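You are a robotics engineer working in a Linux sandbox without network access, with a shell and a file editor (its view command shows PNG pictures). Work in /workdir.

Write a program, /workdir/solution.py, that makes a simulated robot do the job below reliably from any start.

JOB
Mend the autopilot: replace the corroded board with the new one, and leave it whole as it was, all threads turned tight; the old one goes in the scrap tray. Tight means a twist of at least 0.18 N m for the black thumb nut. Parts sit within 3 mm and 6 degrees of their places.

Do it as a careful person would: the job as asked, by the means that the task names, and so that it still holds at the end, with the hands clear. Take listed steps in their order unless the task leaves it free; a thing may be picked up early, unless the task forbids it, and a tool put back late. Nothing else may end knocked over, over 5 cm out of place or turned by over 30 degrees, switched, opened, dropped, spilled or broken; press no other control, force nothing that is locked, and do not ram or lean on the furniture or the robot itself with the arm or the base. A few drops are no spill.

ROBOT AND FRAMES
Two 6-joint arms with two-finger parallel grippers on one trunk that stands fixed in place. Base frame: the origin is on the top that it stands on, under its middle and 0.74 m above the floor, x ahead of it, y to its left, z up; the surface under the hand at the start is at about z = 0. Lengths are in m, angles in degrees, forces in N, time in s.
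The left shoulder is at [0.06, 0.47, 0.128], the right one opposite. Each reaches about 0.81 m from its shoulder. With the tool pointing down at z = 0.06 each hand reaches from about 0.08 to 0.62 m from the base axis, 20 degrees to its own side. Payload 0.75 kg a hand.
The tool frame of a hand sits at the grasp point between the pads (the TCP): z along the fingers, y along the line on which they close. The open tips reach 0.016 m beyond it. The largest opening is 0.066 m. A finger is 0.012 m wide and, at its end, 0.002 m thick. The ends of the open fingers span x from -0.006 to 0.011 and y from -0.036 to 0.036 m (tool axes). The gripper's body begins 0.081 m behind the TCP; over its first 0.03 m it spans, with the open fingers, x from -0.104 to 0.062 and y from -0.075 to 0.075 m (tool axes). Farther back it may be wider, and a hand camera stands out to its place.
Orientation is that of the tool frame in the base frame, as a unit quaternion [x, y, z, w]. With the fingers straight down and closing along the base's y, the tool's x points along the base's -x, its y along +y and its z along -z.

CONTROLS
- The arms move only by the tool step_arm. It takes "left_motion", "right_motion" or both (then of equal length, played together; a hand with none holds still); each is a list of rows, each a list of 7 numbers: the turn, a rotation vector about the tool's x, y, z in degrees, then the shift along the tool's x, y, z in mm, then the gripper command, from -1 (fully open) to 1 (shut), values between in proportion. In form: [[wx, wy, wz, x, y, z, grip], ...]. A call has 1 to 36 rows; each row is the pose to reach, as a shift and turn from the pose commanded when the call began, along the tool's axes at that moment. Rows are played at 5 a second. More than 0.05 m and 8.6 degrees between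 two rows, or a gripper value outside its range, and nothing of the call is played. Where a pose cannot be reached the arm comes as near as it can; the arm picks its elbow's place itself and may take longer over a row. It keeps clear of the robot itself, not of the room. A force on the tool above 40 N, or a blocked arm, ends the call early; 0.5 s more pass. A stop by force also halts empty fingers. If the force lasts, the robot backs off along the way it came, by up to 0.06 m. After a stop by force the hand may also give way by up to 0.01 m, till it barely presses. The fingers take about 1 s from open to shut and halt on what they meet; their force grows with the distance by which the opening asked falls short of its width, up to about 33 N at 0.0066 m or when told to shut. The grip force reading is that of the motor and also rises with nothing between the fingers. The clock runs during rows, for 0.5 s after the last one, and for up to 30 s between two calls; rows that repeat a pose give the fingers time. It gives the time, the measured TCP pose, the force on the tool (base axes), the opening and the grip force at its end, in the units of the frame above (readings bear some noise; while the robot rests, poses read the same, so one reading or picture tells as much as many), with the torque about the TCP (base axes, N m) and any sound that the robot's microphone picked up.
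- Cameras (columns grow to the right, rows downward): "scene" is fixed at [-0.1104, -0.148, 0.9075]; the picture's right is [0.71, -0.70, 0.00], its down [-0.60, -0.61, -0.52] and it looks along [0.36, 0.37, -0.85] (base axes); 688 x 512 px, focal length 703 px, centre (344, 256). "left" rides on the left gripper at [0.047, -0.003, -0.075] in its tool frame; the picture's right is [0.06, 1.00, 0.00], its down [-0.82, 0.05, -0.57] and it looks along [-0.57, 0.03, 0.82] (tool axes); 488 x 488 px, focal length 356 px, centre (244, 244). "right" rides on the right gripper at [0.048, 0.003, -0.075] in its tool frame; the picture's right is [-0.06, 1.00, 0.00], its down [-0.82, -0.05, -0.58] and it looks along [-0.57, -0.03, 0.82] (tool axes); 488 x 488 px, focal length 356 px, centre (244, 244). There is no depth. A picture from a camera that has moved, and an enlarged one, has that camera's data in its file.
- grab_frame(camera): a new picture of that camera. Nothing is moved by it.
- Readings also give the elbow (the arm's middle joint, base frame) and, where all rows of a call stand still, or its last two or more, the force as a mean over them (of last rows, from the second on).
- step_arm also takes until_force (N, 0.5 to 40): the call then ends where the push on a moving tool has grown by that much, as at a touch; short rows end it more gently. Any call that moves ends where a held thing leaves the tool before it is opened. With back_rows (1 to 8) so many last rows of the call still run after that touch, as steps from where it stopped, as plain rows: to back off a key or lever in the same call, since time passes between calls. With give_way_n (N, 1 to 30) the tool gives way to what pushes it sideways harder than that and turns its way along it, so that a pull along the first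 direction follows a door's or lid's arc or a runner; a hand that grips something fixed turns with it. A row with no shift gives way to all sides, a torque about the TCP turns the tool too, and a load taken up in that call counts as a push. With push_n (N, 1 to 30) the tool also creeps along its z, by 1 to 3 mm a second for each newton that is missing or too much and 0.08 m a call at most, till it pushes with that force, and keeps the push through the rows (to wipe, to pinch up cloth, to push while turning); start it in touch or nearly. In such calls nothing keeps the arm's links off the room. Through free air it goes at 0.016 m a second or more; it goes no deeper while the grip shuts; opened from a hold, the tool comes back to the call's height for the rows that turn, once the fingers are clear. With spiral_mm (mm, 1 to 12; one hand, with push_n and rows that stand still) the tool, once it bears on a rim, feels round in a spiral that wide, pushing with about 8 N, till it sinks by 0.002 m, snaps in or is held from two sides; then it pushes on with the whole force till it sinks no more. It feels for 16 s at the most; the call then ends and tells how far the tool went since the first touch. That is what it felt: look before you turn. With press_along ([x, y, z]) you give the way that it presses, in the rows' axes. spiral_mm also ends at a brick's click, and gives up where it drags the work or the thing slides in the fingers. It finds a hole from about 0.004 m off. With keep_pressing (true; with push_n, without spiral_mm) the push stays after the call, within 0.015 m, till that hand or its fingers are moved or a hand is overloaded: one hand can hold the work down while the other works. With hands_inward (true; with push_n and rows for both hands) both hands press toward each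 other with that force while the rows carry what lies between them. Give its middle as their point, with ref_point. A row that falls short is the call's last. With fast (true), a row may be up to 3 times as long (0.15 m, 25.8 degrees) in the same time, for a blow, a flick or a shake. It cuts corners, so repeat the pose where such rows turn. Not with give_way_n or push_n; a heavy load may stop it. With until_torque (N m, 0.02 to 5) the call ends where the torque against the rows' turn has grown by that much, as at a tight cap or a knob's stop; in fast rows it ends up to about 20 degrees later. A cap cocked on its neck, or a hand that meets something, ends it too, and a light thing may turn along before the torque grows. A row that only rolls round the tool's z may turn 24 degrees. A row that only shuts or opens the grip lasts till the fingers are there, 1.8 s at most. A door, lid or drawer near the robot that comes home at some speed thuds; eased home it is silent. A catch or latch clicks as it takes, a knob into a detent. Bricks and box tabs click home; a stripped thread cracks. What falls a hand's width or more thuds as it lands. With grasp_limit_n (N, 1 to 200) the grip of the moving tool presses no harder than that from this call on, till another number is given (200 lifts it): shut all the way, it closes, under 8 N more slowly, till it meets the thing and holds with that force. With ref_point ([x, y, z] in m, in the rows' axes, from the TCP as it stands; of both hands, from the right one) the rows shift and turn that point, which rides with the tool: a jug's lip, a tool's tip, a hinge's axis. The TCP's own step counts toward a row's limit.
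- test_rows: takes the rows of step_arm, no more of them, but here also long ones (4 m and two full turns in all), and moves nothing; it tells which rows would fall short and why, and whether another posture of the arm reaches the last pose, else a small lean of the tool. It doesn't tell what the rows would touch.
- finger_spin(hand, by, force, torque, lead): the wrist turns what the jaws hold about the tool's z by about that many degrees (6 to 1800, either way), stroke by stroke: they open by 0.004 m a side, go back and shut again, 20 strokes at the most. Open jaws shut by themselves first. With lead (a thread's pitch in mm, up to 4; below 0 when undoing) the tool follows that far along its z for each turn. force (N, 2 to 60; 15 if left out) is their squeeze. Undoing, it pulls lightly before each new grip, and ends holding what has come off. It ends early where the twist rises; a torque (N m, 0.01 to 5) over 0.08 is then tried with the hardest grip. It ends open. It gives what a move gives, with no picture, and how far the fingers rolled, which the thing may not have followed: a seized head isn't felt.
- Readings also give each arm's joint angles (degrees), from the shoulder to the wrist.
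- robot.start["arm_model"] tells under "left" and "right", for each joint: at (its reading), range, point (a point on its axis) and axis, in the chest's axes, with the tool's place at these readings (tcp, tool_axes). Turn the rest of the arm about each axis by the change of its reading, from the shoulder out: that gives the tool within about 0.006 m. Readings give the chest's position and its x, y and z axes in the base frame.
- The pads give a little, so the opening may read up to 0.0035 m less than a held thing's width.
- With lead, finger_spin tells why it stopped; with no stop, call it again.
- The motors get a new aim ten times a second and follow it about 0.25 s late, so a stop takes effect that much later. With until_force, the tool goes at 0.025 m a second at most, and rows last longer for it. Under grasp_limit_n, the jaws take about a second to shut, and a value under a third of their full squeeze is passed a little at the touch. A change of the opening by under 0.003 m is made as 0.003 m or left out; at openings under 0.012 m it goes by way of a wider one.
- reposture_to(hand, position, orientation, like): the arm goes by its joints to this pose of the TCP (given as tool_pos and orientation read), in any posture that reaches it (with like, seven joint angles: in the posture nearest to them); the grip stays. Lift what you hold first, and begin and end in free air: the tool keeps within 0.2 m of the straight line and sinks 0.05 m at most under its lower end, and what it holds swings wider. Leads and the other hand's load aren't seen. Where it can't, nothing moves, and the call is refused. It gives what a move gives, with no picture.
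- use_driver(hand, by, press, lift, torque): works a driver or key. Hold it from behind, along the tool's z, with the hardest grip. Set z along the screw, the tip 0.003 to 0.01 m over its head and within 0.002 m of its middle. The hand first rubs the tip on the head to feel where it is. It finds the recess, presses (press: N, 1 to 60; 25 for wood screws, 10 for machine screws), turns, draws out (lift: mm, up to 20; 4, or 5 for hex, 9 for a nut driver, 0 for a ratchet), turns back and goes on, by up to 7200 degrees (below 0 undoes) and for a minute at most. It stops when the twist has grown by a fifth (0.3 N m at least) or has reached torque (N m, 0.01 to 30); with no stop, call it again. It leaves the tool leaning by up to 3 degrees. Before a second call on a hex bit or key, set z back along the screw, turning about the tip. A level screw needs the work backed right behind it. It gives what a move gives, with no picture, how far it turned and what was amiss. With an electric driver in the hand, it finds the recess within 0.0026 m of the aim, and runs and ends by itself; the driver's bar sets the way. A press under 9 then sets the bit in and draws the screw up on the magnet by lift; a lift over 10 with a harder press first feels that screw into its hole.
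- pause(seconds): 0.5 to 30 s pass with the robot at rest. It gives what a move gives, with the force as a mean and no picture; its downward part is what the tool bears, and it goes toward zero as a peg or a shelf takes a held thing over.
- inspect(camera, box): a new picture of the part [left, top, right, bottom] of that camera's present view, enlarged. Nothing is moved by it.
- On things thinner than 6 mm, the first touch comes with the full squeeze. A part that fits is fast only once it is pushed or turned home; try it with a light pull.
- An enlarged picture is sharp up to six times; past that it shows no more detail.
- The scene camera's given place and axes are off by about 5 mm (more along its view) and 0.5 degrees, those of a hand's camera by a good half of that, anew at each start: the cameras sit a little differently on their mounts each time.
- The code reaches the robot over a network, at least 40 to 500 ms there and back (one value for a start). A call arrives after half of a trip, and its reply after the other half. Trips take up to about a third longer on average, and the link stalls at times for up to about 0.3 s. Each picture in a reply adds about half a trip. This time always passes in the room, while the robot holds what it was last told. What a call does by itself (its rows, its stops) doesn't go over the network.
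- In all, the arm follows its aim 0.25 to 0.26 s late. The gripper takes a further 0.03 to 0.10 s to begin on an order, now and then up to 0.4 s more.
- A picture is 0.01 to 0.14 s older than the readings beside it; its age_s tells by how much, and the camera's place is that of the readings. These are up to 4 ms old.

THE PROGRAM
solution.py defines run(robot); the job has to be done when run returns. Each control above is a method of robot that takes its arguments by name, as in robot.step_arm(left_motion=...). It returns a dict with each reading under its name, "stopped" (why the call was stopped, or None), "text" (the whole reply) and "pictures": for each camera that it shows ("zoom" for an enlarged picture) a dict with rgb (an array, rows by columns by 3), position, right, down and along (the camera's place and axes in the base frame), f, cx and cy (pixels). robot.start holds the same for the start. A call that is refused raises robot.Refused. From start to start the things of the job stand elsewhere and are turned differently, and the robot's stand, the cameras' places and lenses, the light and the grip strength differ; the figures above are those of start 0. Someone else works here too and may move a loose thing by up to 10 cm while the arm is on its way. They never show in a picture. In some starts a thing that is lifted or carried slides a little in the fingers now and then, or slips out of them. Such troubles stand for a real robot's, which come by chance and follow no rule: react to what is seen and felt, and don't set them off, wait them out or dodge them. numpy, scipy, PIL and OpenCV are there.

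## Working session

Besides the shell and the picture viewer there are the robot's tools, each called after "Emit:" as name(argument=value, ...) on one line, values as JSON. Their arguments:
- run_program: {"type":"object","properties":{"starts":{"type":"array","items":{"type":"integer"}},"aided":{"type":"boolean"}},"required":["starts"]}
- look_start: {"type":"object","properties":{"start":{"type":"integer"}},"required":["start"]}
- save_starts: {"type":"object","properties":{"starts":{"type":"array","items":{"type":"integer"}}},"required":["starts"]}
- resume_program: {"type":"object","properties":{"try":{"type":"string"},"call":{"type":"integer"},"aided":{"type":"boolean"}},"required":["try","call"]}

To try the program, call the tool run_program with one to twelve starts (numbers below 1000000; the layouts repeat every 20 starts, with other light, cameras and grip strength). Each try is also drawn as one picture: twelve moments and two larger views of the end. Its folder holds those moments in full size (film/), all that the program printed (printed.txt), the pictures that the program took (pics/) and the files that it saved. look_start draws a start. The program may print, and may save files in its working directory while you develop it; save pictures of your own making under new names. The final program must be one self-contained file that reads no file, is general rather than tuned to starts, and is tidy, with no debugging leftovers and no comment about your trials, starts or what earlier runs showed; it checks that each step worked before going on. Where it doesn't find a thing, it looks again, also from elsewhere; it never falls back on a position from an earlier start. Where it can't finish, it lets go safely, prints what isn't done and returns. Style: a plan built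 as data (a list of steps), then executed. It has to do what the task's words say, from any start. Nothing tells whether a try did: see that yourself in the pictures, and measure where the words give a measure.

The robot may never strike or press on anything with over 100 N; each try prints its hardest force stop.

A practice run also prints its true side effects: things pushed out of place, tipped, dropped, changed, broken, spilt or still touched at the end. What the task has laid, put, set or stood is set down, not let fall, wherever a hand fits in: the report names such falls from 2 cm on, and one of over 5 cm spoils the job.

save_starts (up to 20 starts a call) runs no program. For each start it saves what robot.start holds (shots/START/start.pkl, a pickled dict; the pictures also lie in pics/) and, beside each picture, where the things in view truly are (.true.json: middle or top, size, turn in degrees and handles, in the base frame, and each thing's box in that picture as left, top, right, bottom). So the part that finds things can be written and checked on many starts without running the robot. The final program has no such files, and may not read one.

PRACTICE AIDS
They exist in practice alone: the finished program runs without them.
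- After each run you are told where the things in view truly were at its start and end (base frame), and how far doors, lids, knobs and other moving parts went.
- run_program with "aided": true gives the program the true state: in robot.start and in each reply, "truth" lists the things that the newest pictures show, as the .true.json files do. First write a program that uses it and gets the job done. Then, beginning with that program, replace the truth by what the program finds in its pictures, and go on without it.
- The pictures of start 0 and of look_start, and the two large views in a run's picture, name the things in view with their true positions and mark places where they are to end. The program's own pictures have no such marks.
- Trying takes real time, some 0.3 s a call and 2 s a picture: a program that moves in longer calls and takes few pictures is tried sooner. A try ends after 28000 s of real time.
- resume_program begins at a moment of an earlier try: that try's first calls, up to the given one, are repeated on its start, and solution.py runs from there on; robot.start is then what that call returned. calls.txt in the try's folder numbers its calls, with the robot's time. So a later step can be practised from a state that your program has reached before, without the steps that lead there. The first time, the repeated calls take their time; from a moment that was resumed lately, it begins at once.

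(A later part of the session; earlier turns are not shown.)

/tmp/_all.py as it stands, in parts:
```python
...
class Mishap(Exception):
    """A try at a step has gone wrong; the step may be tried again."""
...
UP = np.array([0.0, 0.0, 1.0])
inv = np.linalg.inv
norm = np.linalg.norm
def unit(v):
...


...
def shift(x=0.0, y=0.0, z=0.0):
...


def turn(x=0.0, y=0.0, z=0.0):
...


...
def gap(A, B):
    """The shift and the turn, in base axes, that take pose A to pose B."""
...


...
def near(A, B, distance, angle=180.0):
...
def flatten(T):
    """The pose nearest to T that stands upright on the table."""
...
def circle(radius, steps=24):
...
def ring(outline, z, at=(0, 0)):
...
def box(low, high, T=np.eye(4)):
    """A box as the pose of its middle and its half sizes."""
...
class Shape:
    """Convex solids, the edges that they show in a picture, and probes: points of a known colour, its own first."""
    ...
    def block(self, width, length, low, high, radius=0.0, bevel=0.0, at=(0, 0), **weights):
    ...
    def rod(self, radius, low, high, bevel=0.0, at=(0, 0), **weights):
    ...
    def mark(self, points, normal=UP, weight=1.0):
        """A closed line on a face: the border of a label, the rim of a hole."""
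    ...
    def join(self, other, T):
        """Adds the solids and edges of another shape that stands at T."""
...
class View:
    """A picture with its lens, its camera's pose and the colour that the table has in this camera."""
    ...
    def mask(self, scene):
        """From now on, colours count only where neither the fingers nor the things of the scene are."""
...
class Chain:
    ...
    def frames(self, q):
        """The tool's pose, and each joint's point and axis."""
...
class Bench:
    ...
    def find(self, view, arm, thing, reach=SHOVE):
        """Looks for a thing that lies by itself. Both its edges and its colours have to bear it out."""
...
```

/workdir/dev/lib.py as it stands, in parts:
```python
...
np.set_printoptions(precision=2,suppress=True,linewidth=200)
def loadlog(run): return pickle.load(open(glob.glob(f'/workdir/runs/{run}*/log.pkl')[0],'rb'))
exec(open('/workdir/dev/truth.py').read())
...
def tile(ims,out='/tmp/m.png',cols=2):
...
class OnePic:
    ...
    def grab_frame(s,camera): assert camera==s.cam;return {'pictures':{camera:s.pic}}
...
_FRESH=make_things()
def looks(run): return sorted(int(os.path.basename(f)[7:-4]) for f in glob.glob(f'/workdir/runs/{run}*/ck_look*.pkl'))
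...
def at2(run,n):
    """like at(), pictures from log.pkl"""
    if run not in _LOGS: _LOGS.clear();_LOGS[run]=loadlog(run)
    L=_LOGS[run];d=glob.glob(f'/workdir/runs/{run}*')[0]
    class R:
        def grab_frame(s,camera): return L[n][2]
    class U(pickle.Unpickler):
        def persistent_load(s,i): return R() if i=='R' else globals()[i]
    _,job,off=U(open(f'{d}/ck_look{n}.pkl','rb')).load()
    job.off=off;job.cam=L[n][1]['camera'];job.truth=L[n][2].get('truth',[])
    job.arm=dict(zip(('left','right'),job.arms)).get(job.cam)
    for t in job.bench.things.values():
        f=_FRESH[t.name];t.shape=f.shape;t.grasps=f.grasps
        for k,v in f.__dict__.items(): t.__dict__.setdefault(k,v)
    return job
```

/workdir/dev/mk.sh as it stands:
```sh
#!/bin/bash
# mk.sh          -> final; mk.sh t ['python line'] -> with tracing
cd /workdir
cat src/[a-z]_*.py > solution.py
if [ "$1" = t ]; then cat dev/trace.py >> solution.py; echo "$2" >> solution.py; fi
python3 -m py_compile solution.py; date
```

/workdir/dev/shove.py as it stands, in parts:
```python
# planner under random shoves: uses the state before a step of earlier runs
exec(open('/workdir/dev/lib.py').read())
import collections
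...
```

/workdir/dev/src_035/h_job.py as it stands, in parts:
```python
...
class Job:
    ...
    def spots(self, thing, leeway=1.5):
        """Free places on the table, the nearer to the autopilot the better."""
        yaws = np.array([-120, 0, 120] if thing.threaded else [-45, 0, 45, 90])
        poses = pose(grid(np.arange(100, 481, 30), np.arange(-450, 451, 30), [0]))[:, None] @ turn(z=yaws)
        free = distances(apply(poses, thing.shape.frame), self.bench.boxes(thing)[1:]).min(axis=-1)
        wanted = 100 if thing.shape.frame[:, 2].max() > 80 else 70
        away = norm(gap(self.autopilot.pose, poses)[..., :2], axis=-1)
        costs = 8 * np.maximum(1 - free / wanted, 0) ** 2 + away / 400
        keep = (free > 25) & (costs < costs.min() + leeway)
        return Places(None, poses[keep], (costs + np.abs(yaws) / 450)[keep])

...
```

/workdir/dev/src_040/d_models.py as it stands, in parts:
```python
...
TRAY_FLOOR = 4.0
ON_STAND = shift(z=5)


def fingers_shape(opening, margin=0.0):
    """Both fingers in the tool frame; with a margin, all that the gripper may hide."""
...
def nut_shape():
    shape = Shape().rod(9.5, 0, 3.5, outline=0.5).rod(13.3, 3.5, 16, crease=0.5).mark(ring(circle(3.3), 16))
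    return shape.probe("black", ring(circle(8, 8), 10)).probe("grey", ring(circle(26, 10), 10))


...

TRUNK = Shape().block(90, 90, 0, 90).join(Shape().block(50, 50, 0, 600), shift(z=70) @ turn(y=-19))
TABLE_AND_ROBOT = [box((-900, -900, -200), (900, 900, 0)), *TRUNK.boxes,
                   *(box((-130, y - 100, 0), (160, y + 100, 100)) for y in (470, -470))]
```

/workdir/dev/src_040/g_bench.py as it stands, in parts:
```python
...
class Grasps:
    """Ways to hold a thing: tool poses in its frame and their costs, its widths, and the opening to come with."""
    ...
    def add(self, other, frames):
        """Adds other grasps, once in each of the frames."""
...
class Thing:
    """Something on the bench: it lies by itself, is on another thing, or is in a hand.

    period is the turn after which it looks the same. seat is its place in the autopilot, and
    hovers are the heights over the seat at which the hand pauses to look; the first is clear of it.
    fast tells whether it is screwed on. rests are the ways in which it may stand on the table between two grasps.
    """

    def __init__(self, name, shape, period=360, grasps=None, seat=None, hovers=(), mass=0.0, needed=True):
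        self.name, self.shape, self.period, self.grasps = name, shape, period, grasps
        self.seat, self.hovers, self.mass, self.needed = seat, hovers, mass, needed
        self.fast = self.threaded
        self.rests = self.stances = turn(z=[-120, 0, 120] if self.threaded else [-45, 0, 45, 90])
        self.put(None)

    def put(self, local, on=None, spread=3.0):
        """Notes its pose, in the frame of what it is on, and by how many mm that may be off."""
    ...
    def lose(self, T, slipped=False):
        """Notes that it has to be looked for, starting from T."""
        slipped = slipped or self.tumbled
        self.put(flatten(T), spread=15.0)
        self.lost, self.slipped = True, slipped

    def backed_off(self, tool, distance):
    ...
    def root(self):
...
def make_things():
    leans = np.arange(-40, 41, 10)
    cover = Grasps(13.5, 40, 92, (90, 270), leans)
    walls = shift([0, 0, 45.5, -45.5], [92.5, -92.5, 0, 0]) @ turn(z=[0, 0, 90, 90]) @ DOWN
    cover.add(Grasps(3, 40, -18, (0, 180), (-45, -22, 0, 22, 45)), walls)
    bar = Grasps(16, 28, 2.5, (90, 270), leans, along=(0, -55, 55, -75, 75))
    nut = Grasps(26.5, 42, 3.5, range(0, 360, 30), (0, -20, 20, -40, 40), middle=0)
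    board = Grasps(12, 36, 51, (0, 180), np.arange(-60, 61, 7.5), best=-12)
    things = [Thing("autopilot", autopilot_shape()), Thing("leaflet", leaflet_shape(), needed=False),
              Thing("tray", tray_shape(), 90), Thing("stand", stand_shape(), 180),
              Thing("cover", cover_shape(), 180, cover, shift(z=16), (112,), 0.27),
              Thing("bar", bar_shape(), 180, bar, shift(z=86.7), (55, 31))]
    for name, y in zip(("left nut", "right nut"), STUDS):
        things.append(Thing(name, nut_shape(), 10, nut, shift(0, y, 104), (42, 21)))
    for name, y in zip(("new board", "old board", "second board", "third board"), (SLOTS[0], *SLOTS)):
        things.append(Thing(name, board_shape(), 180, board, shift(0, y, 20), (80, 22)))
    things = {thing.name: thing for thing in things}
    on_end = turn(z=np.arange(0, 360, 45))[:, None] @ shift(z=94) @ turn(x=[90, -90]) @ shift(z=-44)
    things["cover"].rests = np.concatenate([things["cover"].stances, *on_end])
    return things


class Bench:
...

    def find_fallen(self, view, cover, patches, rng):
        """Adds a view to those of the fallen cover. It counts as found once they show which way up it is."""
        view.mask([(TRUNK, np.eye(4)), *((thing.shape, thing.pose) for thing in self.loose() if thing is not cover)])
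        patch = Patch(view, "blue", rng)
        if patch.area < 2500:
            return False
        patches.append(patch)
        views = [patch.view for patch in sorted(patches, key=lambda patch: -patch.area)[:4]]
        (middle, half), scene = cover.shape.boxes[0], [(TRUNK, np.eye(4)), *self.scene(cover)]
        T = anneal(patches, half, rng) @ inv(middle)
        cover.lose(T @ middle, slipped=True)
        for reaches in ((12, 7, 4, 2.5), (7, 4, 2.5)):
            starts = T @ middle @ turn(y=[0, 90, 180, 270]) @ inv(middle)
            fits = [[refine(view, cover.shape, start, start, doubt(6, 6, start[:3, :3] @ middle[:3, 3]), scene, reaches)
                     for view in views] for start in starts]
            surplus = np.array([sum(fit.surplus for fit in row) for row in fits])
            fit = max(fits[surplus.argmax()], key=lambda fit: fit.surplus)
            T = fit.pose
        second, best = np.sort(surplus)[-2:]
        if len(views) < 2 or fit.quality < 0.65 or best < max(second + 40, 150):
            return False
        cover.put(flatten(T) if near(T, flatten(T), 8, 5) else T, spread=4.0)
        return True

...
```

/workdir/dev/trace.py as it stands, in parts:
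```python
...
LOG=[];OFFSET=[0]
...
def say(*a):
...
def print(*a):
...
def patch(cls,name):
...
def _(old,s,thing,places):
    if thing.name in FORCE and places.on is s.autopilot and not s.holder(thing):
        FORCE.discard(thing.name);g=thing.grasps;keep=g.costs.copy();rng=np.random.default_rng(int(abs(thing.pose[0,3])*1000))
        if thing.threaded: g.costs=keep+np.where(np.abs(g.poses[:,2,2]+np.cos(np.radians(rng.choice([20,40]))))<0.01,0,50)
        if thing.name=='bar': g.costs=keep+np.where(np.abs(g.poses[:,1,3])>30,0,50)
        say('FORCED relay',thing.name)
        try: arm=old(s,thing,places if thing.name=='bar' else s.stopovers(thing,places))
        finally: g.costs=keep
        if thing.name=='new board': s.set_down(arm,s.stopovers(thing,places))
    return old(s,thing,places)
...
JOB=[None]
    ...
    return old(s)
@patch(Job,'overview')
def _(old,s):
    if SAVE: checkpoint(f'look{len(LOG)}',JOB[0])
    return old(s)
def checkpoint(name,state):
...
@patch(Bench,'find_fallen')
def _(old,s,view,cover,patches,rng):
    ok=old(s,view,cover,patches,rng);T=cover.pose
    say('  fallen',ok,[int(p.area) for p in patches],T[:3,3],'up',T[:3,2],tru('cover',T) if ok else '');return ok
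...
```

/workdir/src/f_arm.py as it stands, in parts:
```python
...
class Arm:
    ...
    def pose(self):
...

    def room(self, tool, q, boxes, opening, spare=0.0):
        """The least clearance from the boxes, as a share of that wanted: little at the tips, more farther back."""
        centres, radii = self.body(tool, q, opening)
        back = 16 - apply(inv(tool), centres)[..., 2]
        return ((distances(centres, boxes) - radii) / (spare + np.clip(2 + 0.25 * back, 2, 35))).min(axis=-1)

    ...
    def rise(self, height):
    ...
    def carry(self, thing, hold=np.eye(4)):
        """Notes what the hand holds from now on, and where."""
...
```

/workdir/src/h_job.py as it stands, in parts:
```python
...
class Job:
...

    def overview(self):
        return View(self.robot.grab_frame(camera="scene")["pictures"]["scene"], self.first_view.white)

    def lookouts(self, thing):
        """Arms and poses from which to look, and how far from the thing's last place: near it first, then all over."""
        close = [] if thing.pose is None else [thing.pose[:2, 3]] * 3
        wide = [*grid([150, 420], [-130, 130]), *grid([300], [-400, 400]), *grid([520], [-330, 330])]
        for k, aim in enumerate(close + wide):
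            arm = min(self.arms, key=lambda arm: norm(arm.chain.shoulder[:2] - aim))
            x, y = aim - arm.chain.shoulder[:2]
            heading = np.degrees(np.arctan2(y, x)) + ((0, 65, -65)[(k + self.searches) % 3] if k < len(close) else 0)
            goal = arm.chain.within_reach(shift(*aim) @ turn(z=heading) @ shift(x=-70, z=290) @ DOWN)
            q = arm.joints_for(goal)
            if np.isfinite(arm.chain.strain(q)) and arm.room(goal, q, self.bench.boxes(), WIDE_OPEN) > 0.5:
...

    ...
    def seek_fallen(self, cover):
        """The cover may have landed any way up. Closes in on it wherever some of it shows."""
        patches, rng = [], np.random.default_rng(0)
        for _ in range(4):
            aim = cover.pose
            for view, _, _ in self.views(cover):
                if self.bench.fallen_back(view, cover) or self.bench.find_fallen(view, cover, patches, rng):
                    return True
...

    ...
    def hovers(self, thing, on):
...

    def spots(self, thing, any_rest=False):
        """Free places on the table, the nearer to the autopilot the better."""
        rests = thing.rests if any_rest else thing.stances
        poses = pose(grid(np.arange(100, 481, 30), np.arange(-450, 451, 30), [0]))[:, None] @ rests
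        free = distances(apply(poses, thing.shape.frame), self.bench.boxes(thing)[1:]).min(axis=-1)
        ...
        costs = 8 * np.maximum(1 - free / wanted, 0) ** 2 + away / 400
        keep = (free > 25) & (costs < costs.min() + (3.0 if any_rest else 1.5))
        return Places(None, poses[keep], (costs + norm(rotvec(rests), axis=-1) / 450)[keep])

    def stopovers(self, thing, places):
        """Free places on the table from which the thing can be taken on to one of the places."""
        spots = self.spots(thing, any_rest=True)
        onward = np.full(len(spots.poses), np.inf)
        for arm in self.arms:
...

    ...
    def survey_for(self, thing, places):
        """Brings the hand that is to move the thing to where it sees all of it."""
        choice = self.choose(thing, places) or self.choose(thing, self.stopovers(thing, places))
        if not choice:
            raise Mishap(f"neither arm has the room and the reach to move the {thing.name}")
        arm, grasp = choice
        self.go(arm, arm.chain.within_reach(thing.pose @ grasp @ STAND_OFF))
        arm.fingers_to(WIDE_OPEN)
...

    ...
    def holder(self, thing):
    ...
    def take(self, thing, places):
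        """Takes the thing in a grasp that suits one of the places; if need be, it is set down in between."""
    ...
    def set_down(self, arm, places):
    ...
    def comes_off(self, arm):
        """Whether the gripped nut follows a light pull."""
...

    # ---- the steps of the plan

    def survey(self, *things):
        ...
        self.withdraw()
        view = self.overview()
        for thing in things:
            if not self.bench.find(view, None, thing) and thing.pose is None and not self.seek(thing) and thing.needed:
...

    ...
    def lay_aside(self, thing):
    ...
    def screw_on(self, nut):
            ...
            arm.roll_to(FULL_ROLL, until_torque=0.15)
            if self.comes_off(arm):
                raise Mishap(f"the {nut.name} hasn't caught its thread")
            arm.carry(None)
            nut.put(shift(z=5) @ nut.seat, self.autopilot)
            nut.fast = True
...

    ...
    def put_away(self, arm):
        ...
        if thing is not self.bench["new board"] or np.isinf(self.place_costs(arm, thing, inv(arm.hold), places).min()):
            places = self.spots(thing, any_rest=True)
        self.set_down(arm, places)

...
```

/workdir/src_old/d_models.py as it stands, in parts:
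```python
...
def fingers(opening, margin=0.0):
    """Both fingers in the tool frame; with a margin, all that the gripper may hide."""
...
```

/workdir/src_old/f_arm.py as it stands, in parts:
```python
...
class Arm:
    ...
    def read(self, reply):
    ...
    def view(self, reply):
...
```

View /tmp/m.png

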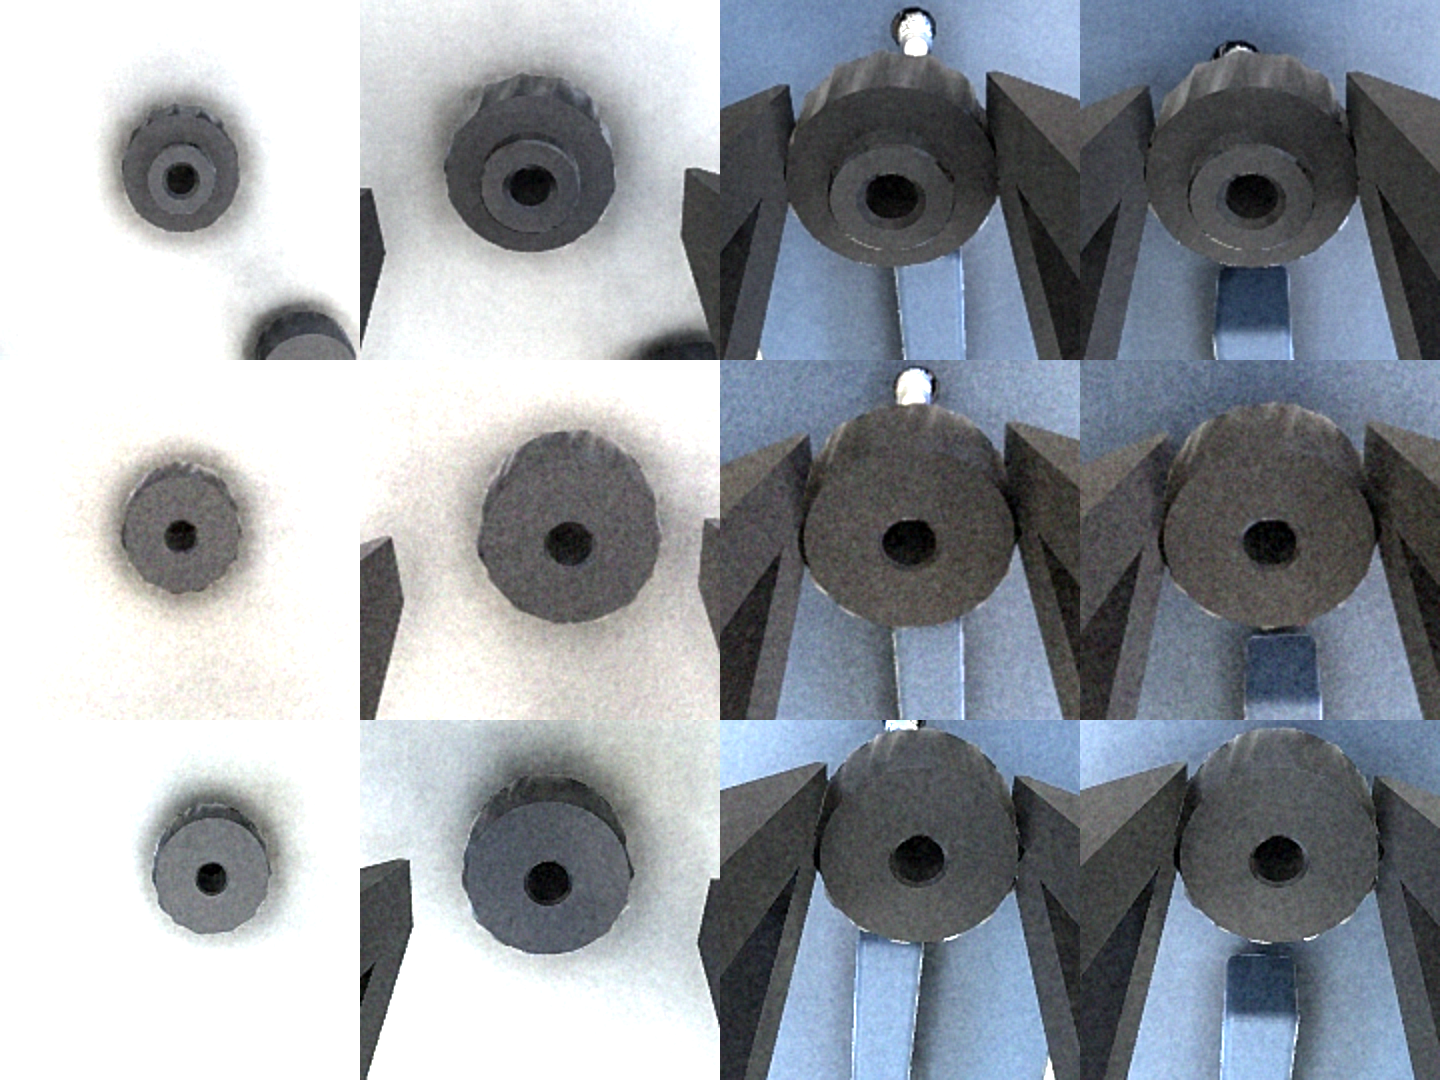

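```bash
cd /workdir; cp -r src dev/src_045; python3 - <<'E'
def sub(p,*pairs):
    s=open(p).read()
    for a,b in pairs:
        assert s.count(a)>=1,(p,a)
        s=s.replace(a,b)
    open(p,'w').write(s)
sub('src/d_models.py',
('''ON_STAND = shift(z=5)
''','''ON_STAND = shift(z=5)
ON_HEAD = shift(z=16) @ turn(y=180)
ON_RIM = shift(z=13.3) @ turn(y=90) @ shift(z=-10)
'''),
('''    shape = Shape().rod(9.5, 0, 3.5, outline=0.5).rod(13.3, 3.5, 16, crease=0.5).mark(ring(circle(3.3), 16))
''','''    shape = Shape().rod(7.5, 0, 3.5, outline=0.5).rod(13.3, 3.5, 16, crease=0.5)
    shape.mark(ring(circle(3.3), 16)).mark(ring(circle(3.3), 0), -UP)
'''),
('''TRUNK = Shape().block(90, 90, 0, 90).join(Shape().block(50, 50, 0, 600), shift(z=70) @ turn(y=-19))
TABLE_AND_ROBOT = [box((-900, -900, -200), (900, 900, 0)), *TRUNK.boxes,
                   *(box((-130, y - 100, 0), (160, y + 100, 100)) for y in (470, -470))]
''','''TRUNK = Shape().block(90, 90, 0, 90).join(Shape().block(50, 50, 0, 600), shift(z=70) @ turn(y=-19))
ARM_BASES = Shape().block(290, 200, 0, 100, at=(15, 470)).block(290, 200, 0, 100, at=(15, -470))
TABLE_AND_ROBOT = [box((-900, -900, -200), (900, 900, 0)), *TRUNK.boxes, *ARM_BASES.boxes]
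'''))
sub('src/f_arm.py',
('''    def room(self, tool''','''    def silhouette(self):
        """All that the arm may hide from the scene camera."""
        _, joints, axes = self.chain.frames(self.q)
        shape = Shape().join(Shape().block(180, 160, -190, 20, at=(-20, 0)), self.pose)
        for start, end in (joints[[1, 2]], joints[[2, 4]]):
            along = unit(end - start)
            link = Shape().block(150, 100, -50, norm(end - start) + 50)
            shape.join(link, pose(start, np.c_[np.cross(axes[1], along), axes[1], along]))
        return shape

    def room(self, tool'''))
sub('src/g_bench.py',
('''    fast tells whether it is screwed on. rests are the ways in which it may stand on the table between two grasps.
''','''    rests are the ways in which it may stand on the table between two grasps.
    fast tells whether it is screwed on, dropped whether it has ever slipped out of the fingers.
'''),
("        self.fast = self.threaded\n","        self.fast, self.dropped = self.threaded, False\n"),
("        self.lost, self.slipped = True, slipped\n","        self.lost, self.slipped, self.dropped = True, slipped, self.dropped or slipped\n"),
('''    board = Grasps(12''','''    nut.add(Grasps(26.5, 42, 3.5, (0, 180), (-50, 0, 40), middle=0), [np.eye(4), ON_HEAD])
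    board = Grasps(12'''),
('''        things.append(Thing(name, nut_shape(), 10, nut, shift(0, y, 104), (42, 21)))
''','''        things.append(Thing(name, nut_shape(), 10, nut, shift(0, y, 104), (42, 21)))
        things[-1].rests = np.concatenate([things[-1].stances, turn(z=np.arange(0, 180, 30)) @ ON_HEAD])
'''),
('''    def find_fallen(self, view, cover, patches, rng):
''','''    def find_fallen(self, view, cover, last, patches, rng):
'''),
('''        cover.put(flatten(T) if near''','''        T = min(T @ turn(z=[0, 180]), key=lambda T: norm(gap(last, T)[3:]))
        cover.put(flatten(T) if near'''))
sub('src/h_job.py',
('''        return View(self.robot.grab_frame(camera="scene")["pictures"]["scene"], self.first_view.white)
''','''        view = View(self.robot.grab_frame(camera="scene")["pictures"]["scene"], self.first_view.white)
        robot = [TRUNK, ARM_BASES, *(arm.silhouette() for arm in self.arms)]
        view.blockers = [(shape, inv(view.pose)) for shape in robot]
        return view
'''),
("patches, rng = [], np.random.default_rng(0)","last, patches, rng = cover.pose, [], np.random.default_rng(0)"),
("find_fallen(view, cover, patches, rng)","find_fallen(view, cover, last, patches, rng)"),
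('''    def spots(self, thing, any_rest=False):
        """Free places on the table, the nearer to the autopilot the better."""
        rests = thing.rests if any_rest else thing.stances
''','''    def spots(self, thing, rests=None):
        """Free places on the table, upright or in one of the rests; the nearer to the autopilot the better."""
        rests, leeway = (thing.stances, 1.5) if rests is None else (rests, 3.0)
'''),
("costs.min() + (3.0 if any_rest else 1.5))","costs.min() + leeway)"),
('''    def stopovers(self, thing, places):''','''    def stopovers(self, thing, rests, places):'''),
("        spots = self.spots(thing, any_rest=True)\n        onward","        spots = self.spots(thing, rests)\n        onward"),
("self.stopovers(thing, places)","self.stopovers(thing, thing.rests, places)"),
("places = self.spots(thing, any_rest=True)","places = self.spots(thing, thing.rests)"),
('''        if not choice:
            raise''','''        if not choice:
            if thing.root is not self.autopilot:
                thing.root.lose(thing.root.pose)
            raise'''),
('''    # ---- the steps of the plan
''','''    def turn_over(self, arm, nut):
        """Rights a nut that is held upside down in two quarter turns, between which it stands on its rim."""
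        arm.rise(nut.hovers[0])
        arm.carry(nut, arm.hold @ ON_HEAD)
        on_rim = self.stopovers(nut, turn(z=np.arange(0, 360, 30)) @ ON_RIM, self.spots(nut))
        self.set_down(self.take(nut, on_rim), on_rim)
        self.lay_aside(nut)

    # ---- the steps of the plan
'''),
('''            if self.comes_off(arm):
                raise Mishap(f"the {nut.name} hasn't''','''            if self.comes_off(arm):
                if nut.dropped:
                    self.turn_over(arm, nut)
                raise Mishap(f"the {nut.name} hasn't'''))
sub('dev/trace.py',
("def _(old,s,view,cover,patches,rng):\n    ok=old(s,view,cover,patches,rng)","def _(old,s,view,cover,last,patches,rng):\n    ok=old(s,view,cover,last,patches,rng)"),
("s.stopovers(thing,places)","s.stopovers(thing,thing.rests,places)"))
E
awk 'length>120' src/*.py; grep -n "any_rest" src/*.py dev/*.py | grep -v solution
cat > /tmp/t4.py <<'E'
exec(open('/workdir/dev/lib.py').read())
ims=[]
for run in ('046_start1421','046_start1415'):
    L=loadlog(run);ns=[n for n in looks(run) if L[n][1]['camera']=='scene']
    for n in (ns[0],ns[5],ns[9]):
        job=at2(run,n);v=job.overview();v.mask([])
        im=v.tone.copy();im[~v.free[1:-1,1:-1]]=im[~v.free[1:-1,1:-1]]*[1.6,1,1]+[30,0,0]
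        ims.append(np.clip(im,0,255).astype(np.uint8)[::3,::3].repeat(2,0).repeat(2,1))
tile(ims,cols=3)
E
OMP_NUM_THREADS=1 python3 /tmp/t4.py
```

```text
(no output)
```

View /tmp/m.png

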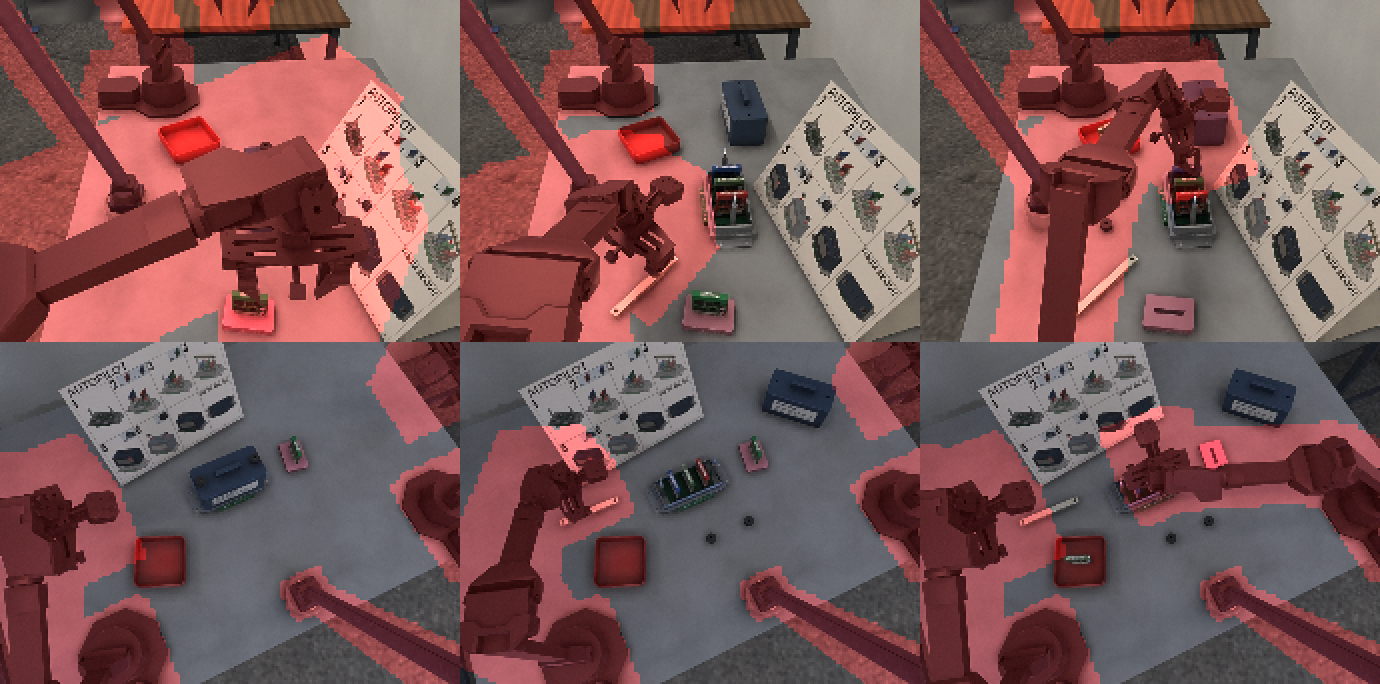

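```bash
cd /workdir; python3 - <<'E'
p='src/f_arm.py';s=open(p).read()
a=s.index("        shape = Shape().join(Shape().block(180, 160");b=s.index("        return shape\n\n    def room")
s=s[:a]+'''        hand = Shape().block(60, 135, -75, 20).block(90, 165, -125, -65).block(160, 80, -195, -70, at=(-35, 0))
        shape = Shape().join(hand, self.pose)
        for start, end, depth in ((joints[1], joints[2], 120), (joints[2], joints[4], 80)):
            along = unit(end - start)
            link = Shape().block(depth, 80, -40, norm(end - start) + 35, at=(40 - depth / 2, 0))
            shape.join(link, pose(start, np.c_[np.cross(axes[1], along), axes[1], along]))
'''+s[b:]
open(p,'w').write(s)
E
OMP_NUM_THREADS=1 python3 /tmp/t4.py
cat > /tmp/t5.py <<'E'
exec(open('/workdir/dev/lib.py').read())
from multiprocessing import Pool
def one(d):
    run=d.split('/')[-1]
    try:
        L=pickle.load(open(d+'/log.pkl','rb'));n=[i for i,x in enumerate(L) if x[0]=='grab_frame'][0]
        class R:
            def grab_frame(s,camera): return L[n][2]
        class U(pickle.Unpickler):
            def persistent_load(s,i): return R() if i=='R' else globals()[i]
        out=[]
        for masked in (0,1):
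            _,job,off=U(open(f'{d}/ck_look{n}.pkl','rb')).load()
            for t in job.bench.things.values(): t.shape=_FRESH[t.name].shape;t.dropped=False
            v=job.overview()
            if not masked: v.blockers=[]
            r={}
            for name in ("autopilot","leaflet","tray","stand"):
                t=job.bench[name];ok=job.bench.find(v,None,t);r[name]=(ok,t.pose)
            out.append(r)
        s=''
        for name in out[0]:
            (a,A),(b,B)=out[0][name],out[1][name]
            if (A is None)!=(B is None): s+=f' {name} {A is not None}->{B is not None}'
            elif A is not None and not near(A,B,5,2): s+=f' {name} moved {gap(A,B)[[0,1,5]]} {a}->{b}'
        return run+s
    except Exception as e: return run+' ERR '+repr(e)
ds=sorted(glob.glob('/workdir/runs/03[1-6]_*'))
with Pool(8) as p:
    r=p.map(one,ds)
print(len(r));print('\n'.join(x for x in r if ' ' in x))
E
nproc; OMP_NUM_THREADS=1 python3 /tmp/t5.py
```

```text
2
72
031_start1024 stand moved [ 17.66 -33.61 -57.51] True->False
031_start1226 leaflet moved [ 4.97  1.8  -0.71] True->True
031_start620 tray moved [ 4.72  5.04 -0.03] True->True
032_start207 leaflet moved [-1.53  7.07  0.02] True->True
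033_start134 leaflet moved [-4.79 -3.36 -0.88] True->True
033_start139 tray True->False
033_start141 stand moved [ 0.69  0.58 -2.44] True->False
034_start153 stand moved [  9.06 -24.26 -63.47] True->False
035_start161 leaflet moved [-13.13   7.23  -0.55] True->True
036_start207 leaflet moved [-1.6   7.11  0.01] True->True
```

View /tmp/m.png

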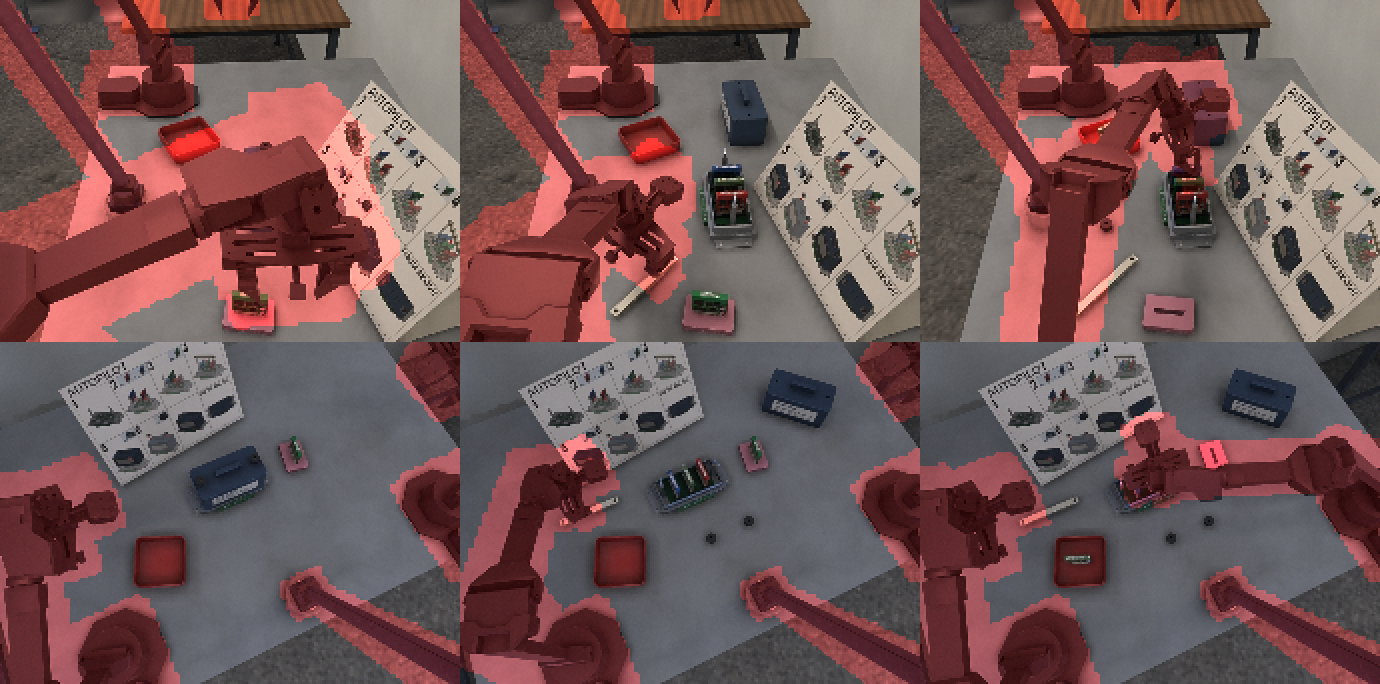

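```bash
cd /workdir; python3 - <<'E'
p='src/h_job.py';s=open(p).read()
a=s.index("    def overview(self):");b=s.index("    def lookouts(")
s=s[:a]+'''    def overview(self, masked=True):
        """A picture from the scene camera; the robot is masked, as parts of it pass for nuts or for bare table."""
        view = View(self.robot.grab_frame(camera="scene")["pictures"]["scene"], self.first_view.white)
        if masked:
            robot = [TRUNK, ARM_BASES, *(arm.silhouette() for arm in self.arms)]
            view.blockers = [(shape, inv(view.pose)) for shape in robot]
        return view

'''+s[b:]
s=s.replace("        view = self.overview()\n        for thing in things:","        view = self.overview(masked=False)\n        for thing in things:")
open(p,'w').write(s)
p='dev/trace.py';s=open(p).read()
s=s.replace('''@patch(Job,'overview')
def _(old,s):
    if SAVE: checkpoint(f'look{len(LOG)}',JOB[0])
    return old(s)''','''@patch(Job,'overview')
def _(old,s,**k):
    if SAVE: checkpoint(f'look{len(LOG)}',JOB[0])
    return old(s,**k)''')
s+='''FLIP=set()
@patch(Job,'take')
def _(old,s,thing,places):
    arm=s.holder(thing)
    if thing.name in FLIP and arm:
        FLIP.discard(thing.name);say('FORCED flip');s.turn_over(arm,thing);thing.dropped=True;say('FORCED flip done')
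    return old(s,thing,places)
'''
open(p,'w').write(s)
E
awk 'length>120' src/*.py; bash dev/mk.sh t 'FLIP={"right nut"};ONLY={0,3,4,13}'
```

```text
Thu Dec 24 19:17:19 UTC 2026
```

Emit:
run_program(starts=[2,3], aided=true)

```text
start 2: the program ran to its end; ended at 401 s after 141 calls; force stops 0; side effects: none; picture: runs/047_start2/film.png
truly, at the start (base frame, m): autopilot cover middle [0.36, 0.0, 0.07], turned -90.0 degrees; new board middle [0.339, -0.262, 0.038], turned -82.0 degrees; black thumb nut middle [0.36, 0.076, 0.112], turned -90.0 degrees; black thumb nut middle [0.36, -0.076, 0.112], turned -90.0 degrees; scrap tray top [0.38, 0.314, 0.004], turned -67.0 degrees; board stand middle [0.339, -0.262, 0.008], turned -82.0 degrees; scrap tray middle [0.38, 0.314, 0.018], turned -67.0 degrees; leaflet middle [0.666, 0.104, 0.133], turned -97.0 degrees
truly, at the end (base frame, m): autopilot cover middle [0.36, 0.0, 0.07], turned -90.0 degrees; new board middle [0.339, -0.262, 0.038], turned -82.0 degrees; black thumb nut middle [0.36, 0.076, 0.112], turned -90.0 degrees; black thumb nut middle [0.36, -0.076, 0.112], turned 104.0 degrees; scrap tray top [0.38, 0.314, 0.004], turned -67.0 degrees; board stand middle [0.339, -0.262, 0.008], turned -82.0 degrees; scrap tray middle [0.38, 0.314, 0.018], turned -67.0 degrees; leaflet middle [0.666, 0.104, 0.133], turned -97.0 degrees
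[78]   the right nut isn't where it was

start 3: the program ran to its end; ended at 645 s after 226 calls; force stops 0; side effects: none; picture: runs/047_start3/film.png
truly, at the start (base frame, m): autopilot cover middle [0.31, 0.0, 0.07], turned -90.0 degrees; new board middle [0.175, -0.212, 0.038], turned -115.0 degrees; black thumb nut middle [0.31, 0.076, 0.112], turned -90.0 degrees; black thumb nut middle [0.31, -0.076, 0.112], turned -90.0 degrees; scrap tray top [0.153, 0.261, 0.004], turned -97.0 degrees; board stand middle [0.175, -0.212, 0.008], turned -115.0 degrees; scrap tray middle [0.153, 0.261, 0.018], turned -97.0 degrees; leaflet middle [0.572, -0.051, 0.133], turned -89.0 degrees
truly, at the end (base frame, m): autopilot cover middle [0.31, 0.0, 0.07], turned -90.0 degrees; new board middle [0.175, -0.212, 0.038], turned -115.0 degrees; black thumb nut middle [0.31, 0.076, 0.112], turned -90.0 degrees; black thumb nut middle [0.31, -0.076, 0.112], turned 132.0 degrees; scrap tray top [0.153, 0.261, 0.004], turned -97.0 degrees; board stand middle [0.175, -0.212, 0.008], turned -115.0 degrees; leaflet middle [0.572, -0.051, 0.133], turned -89.0 degrees; scrap tray middle [0.153, 0.261, 0.018], turned -97.0 degrees
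[167]   the right nut hasn't caught its thread
```

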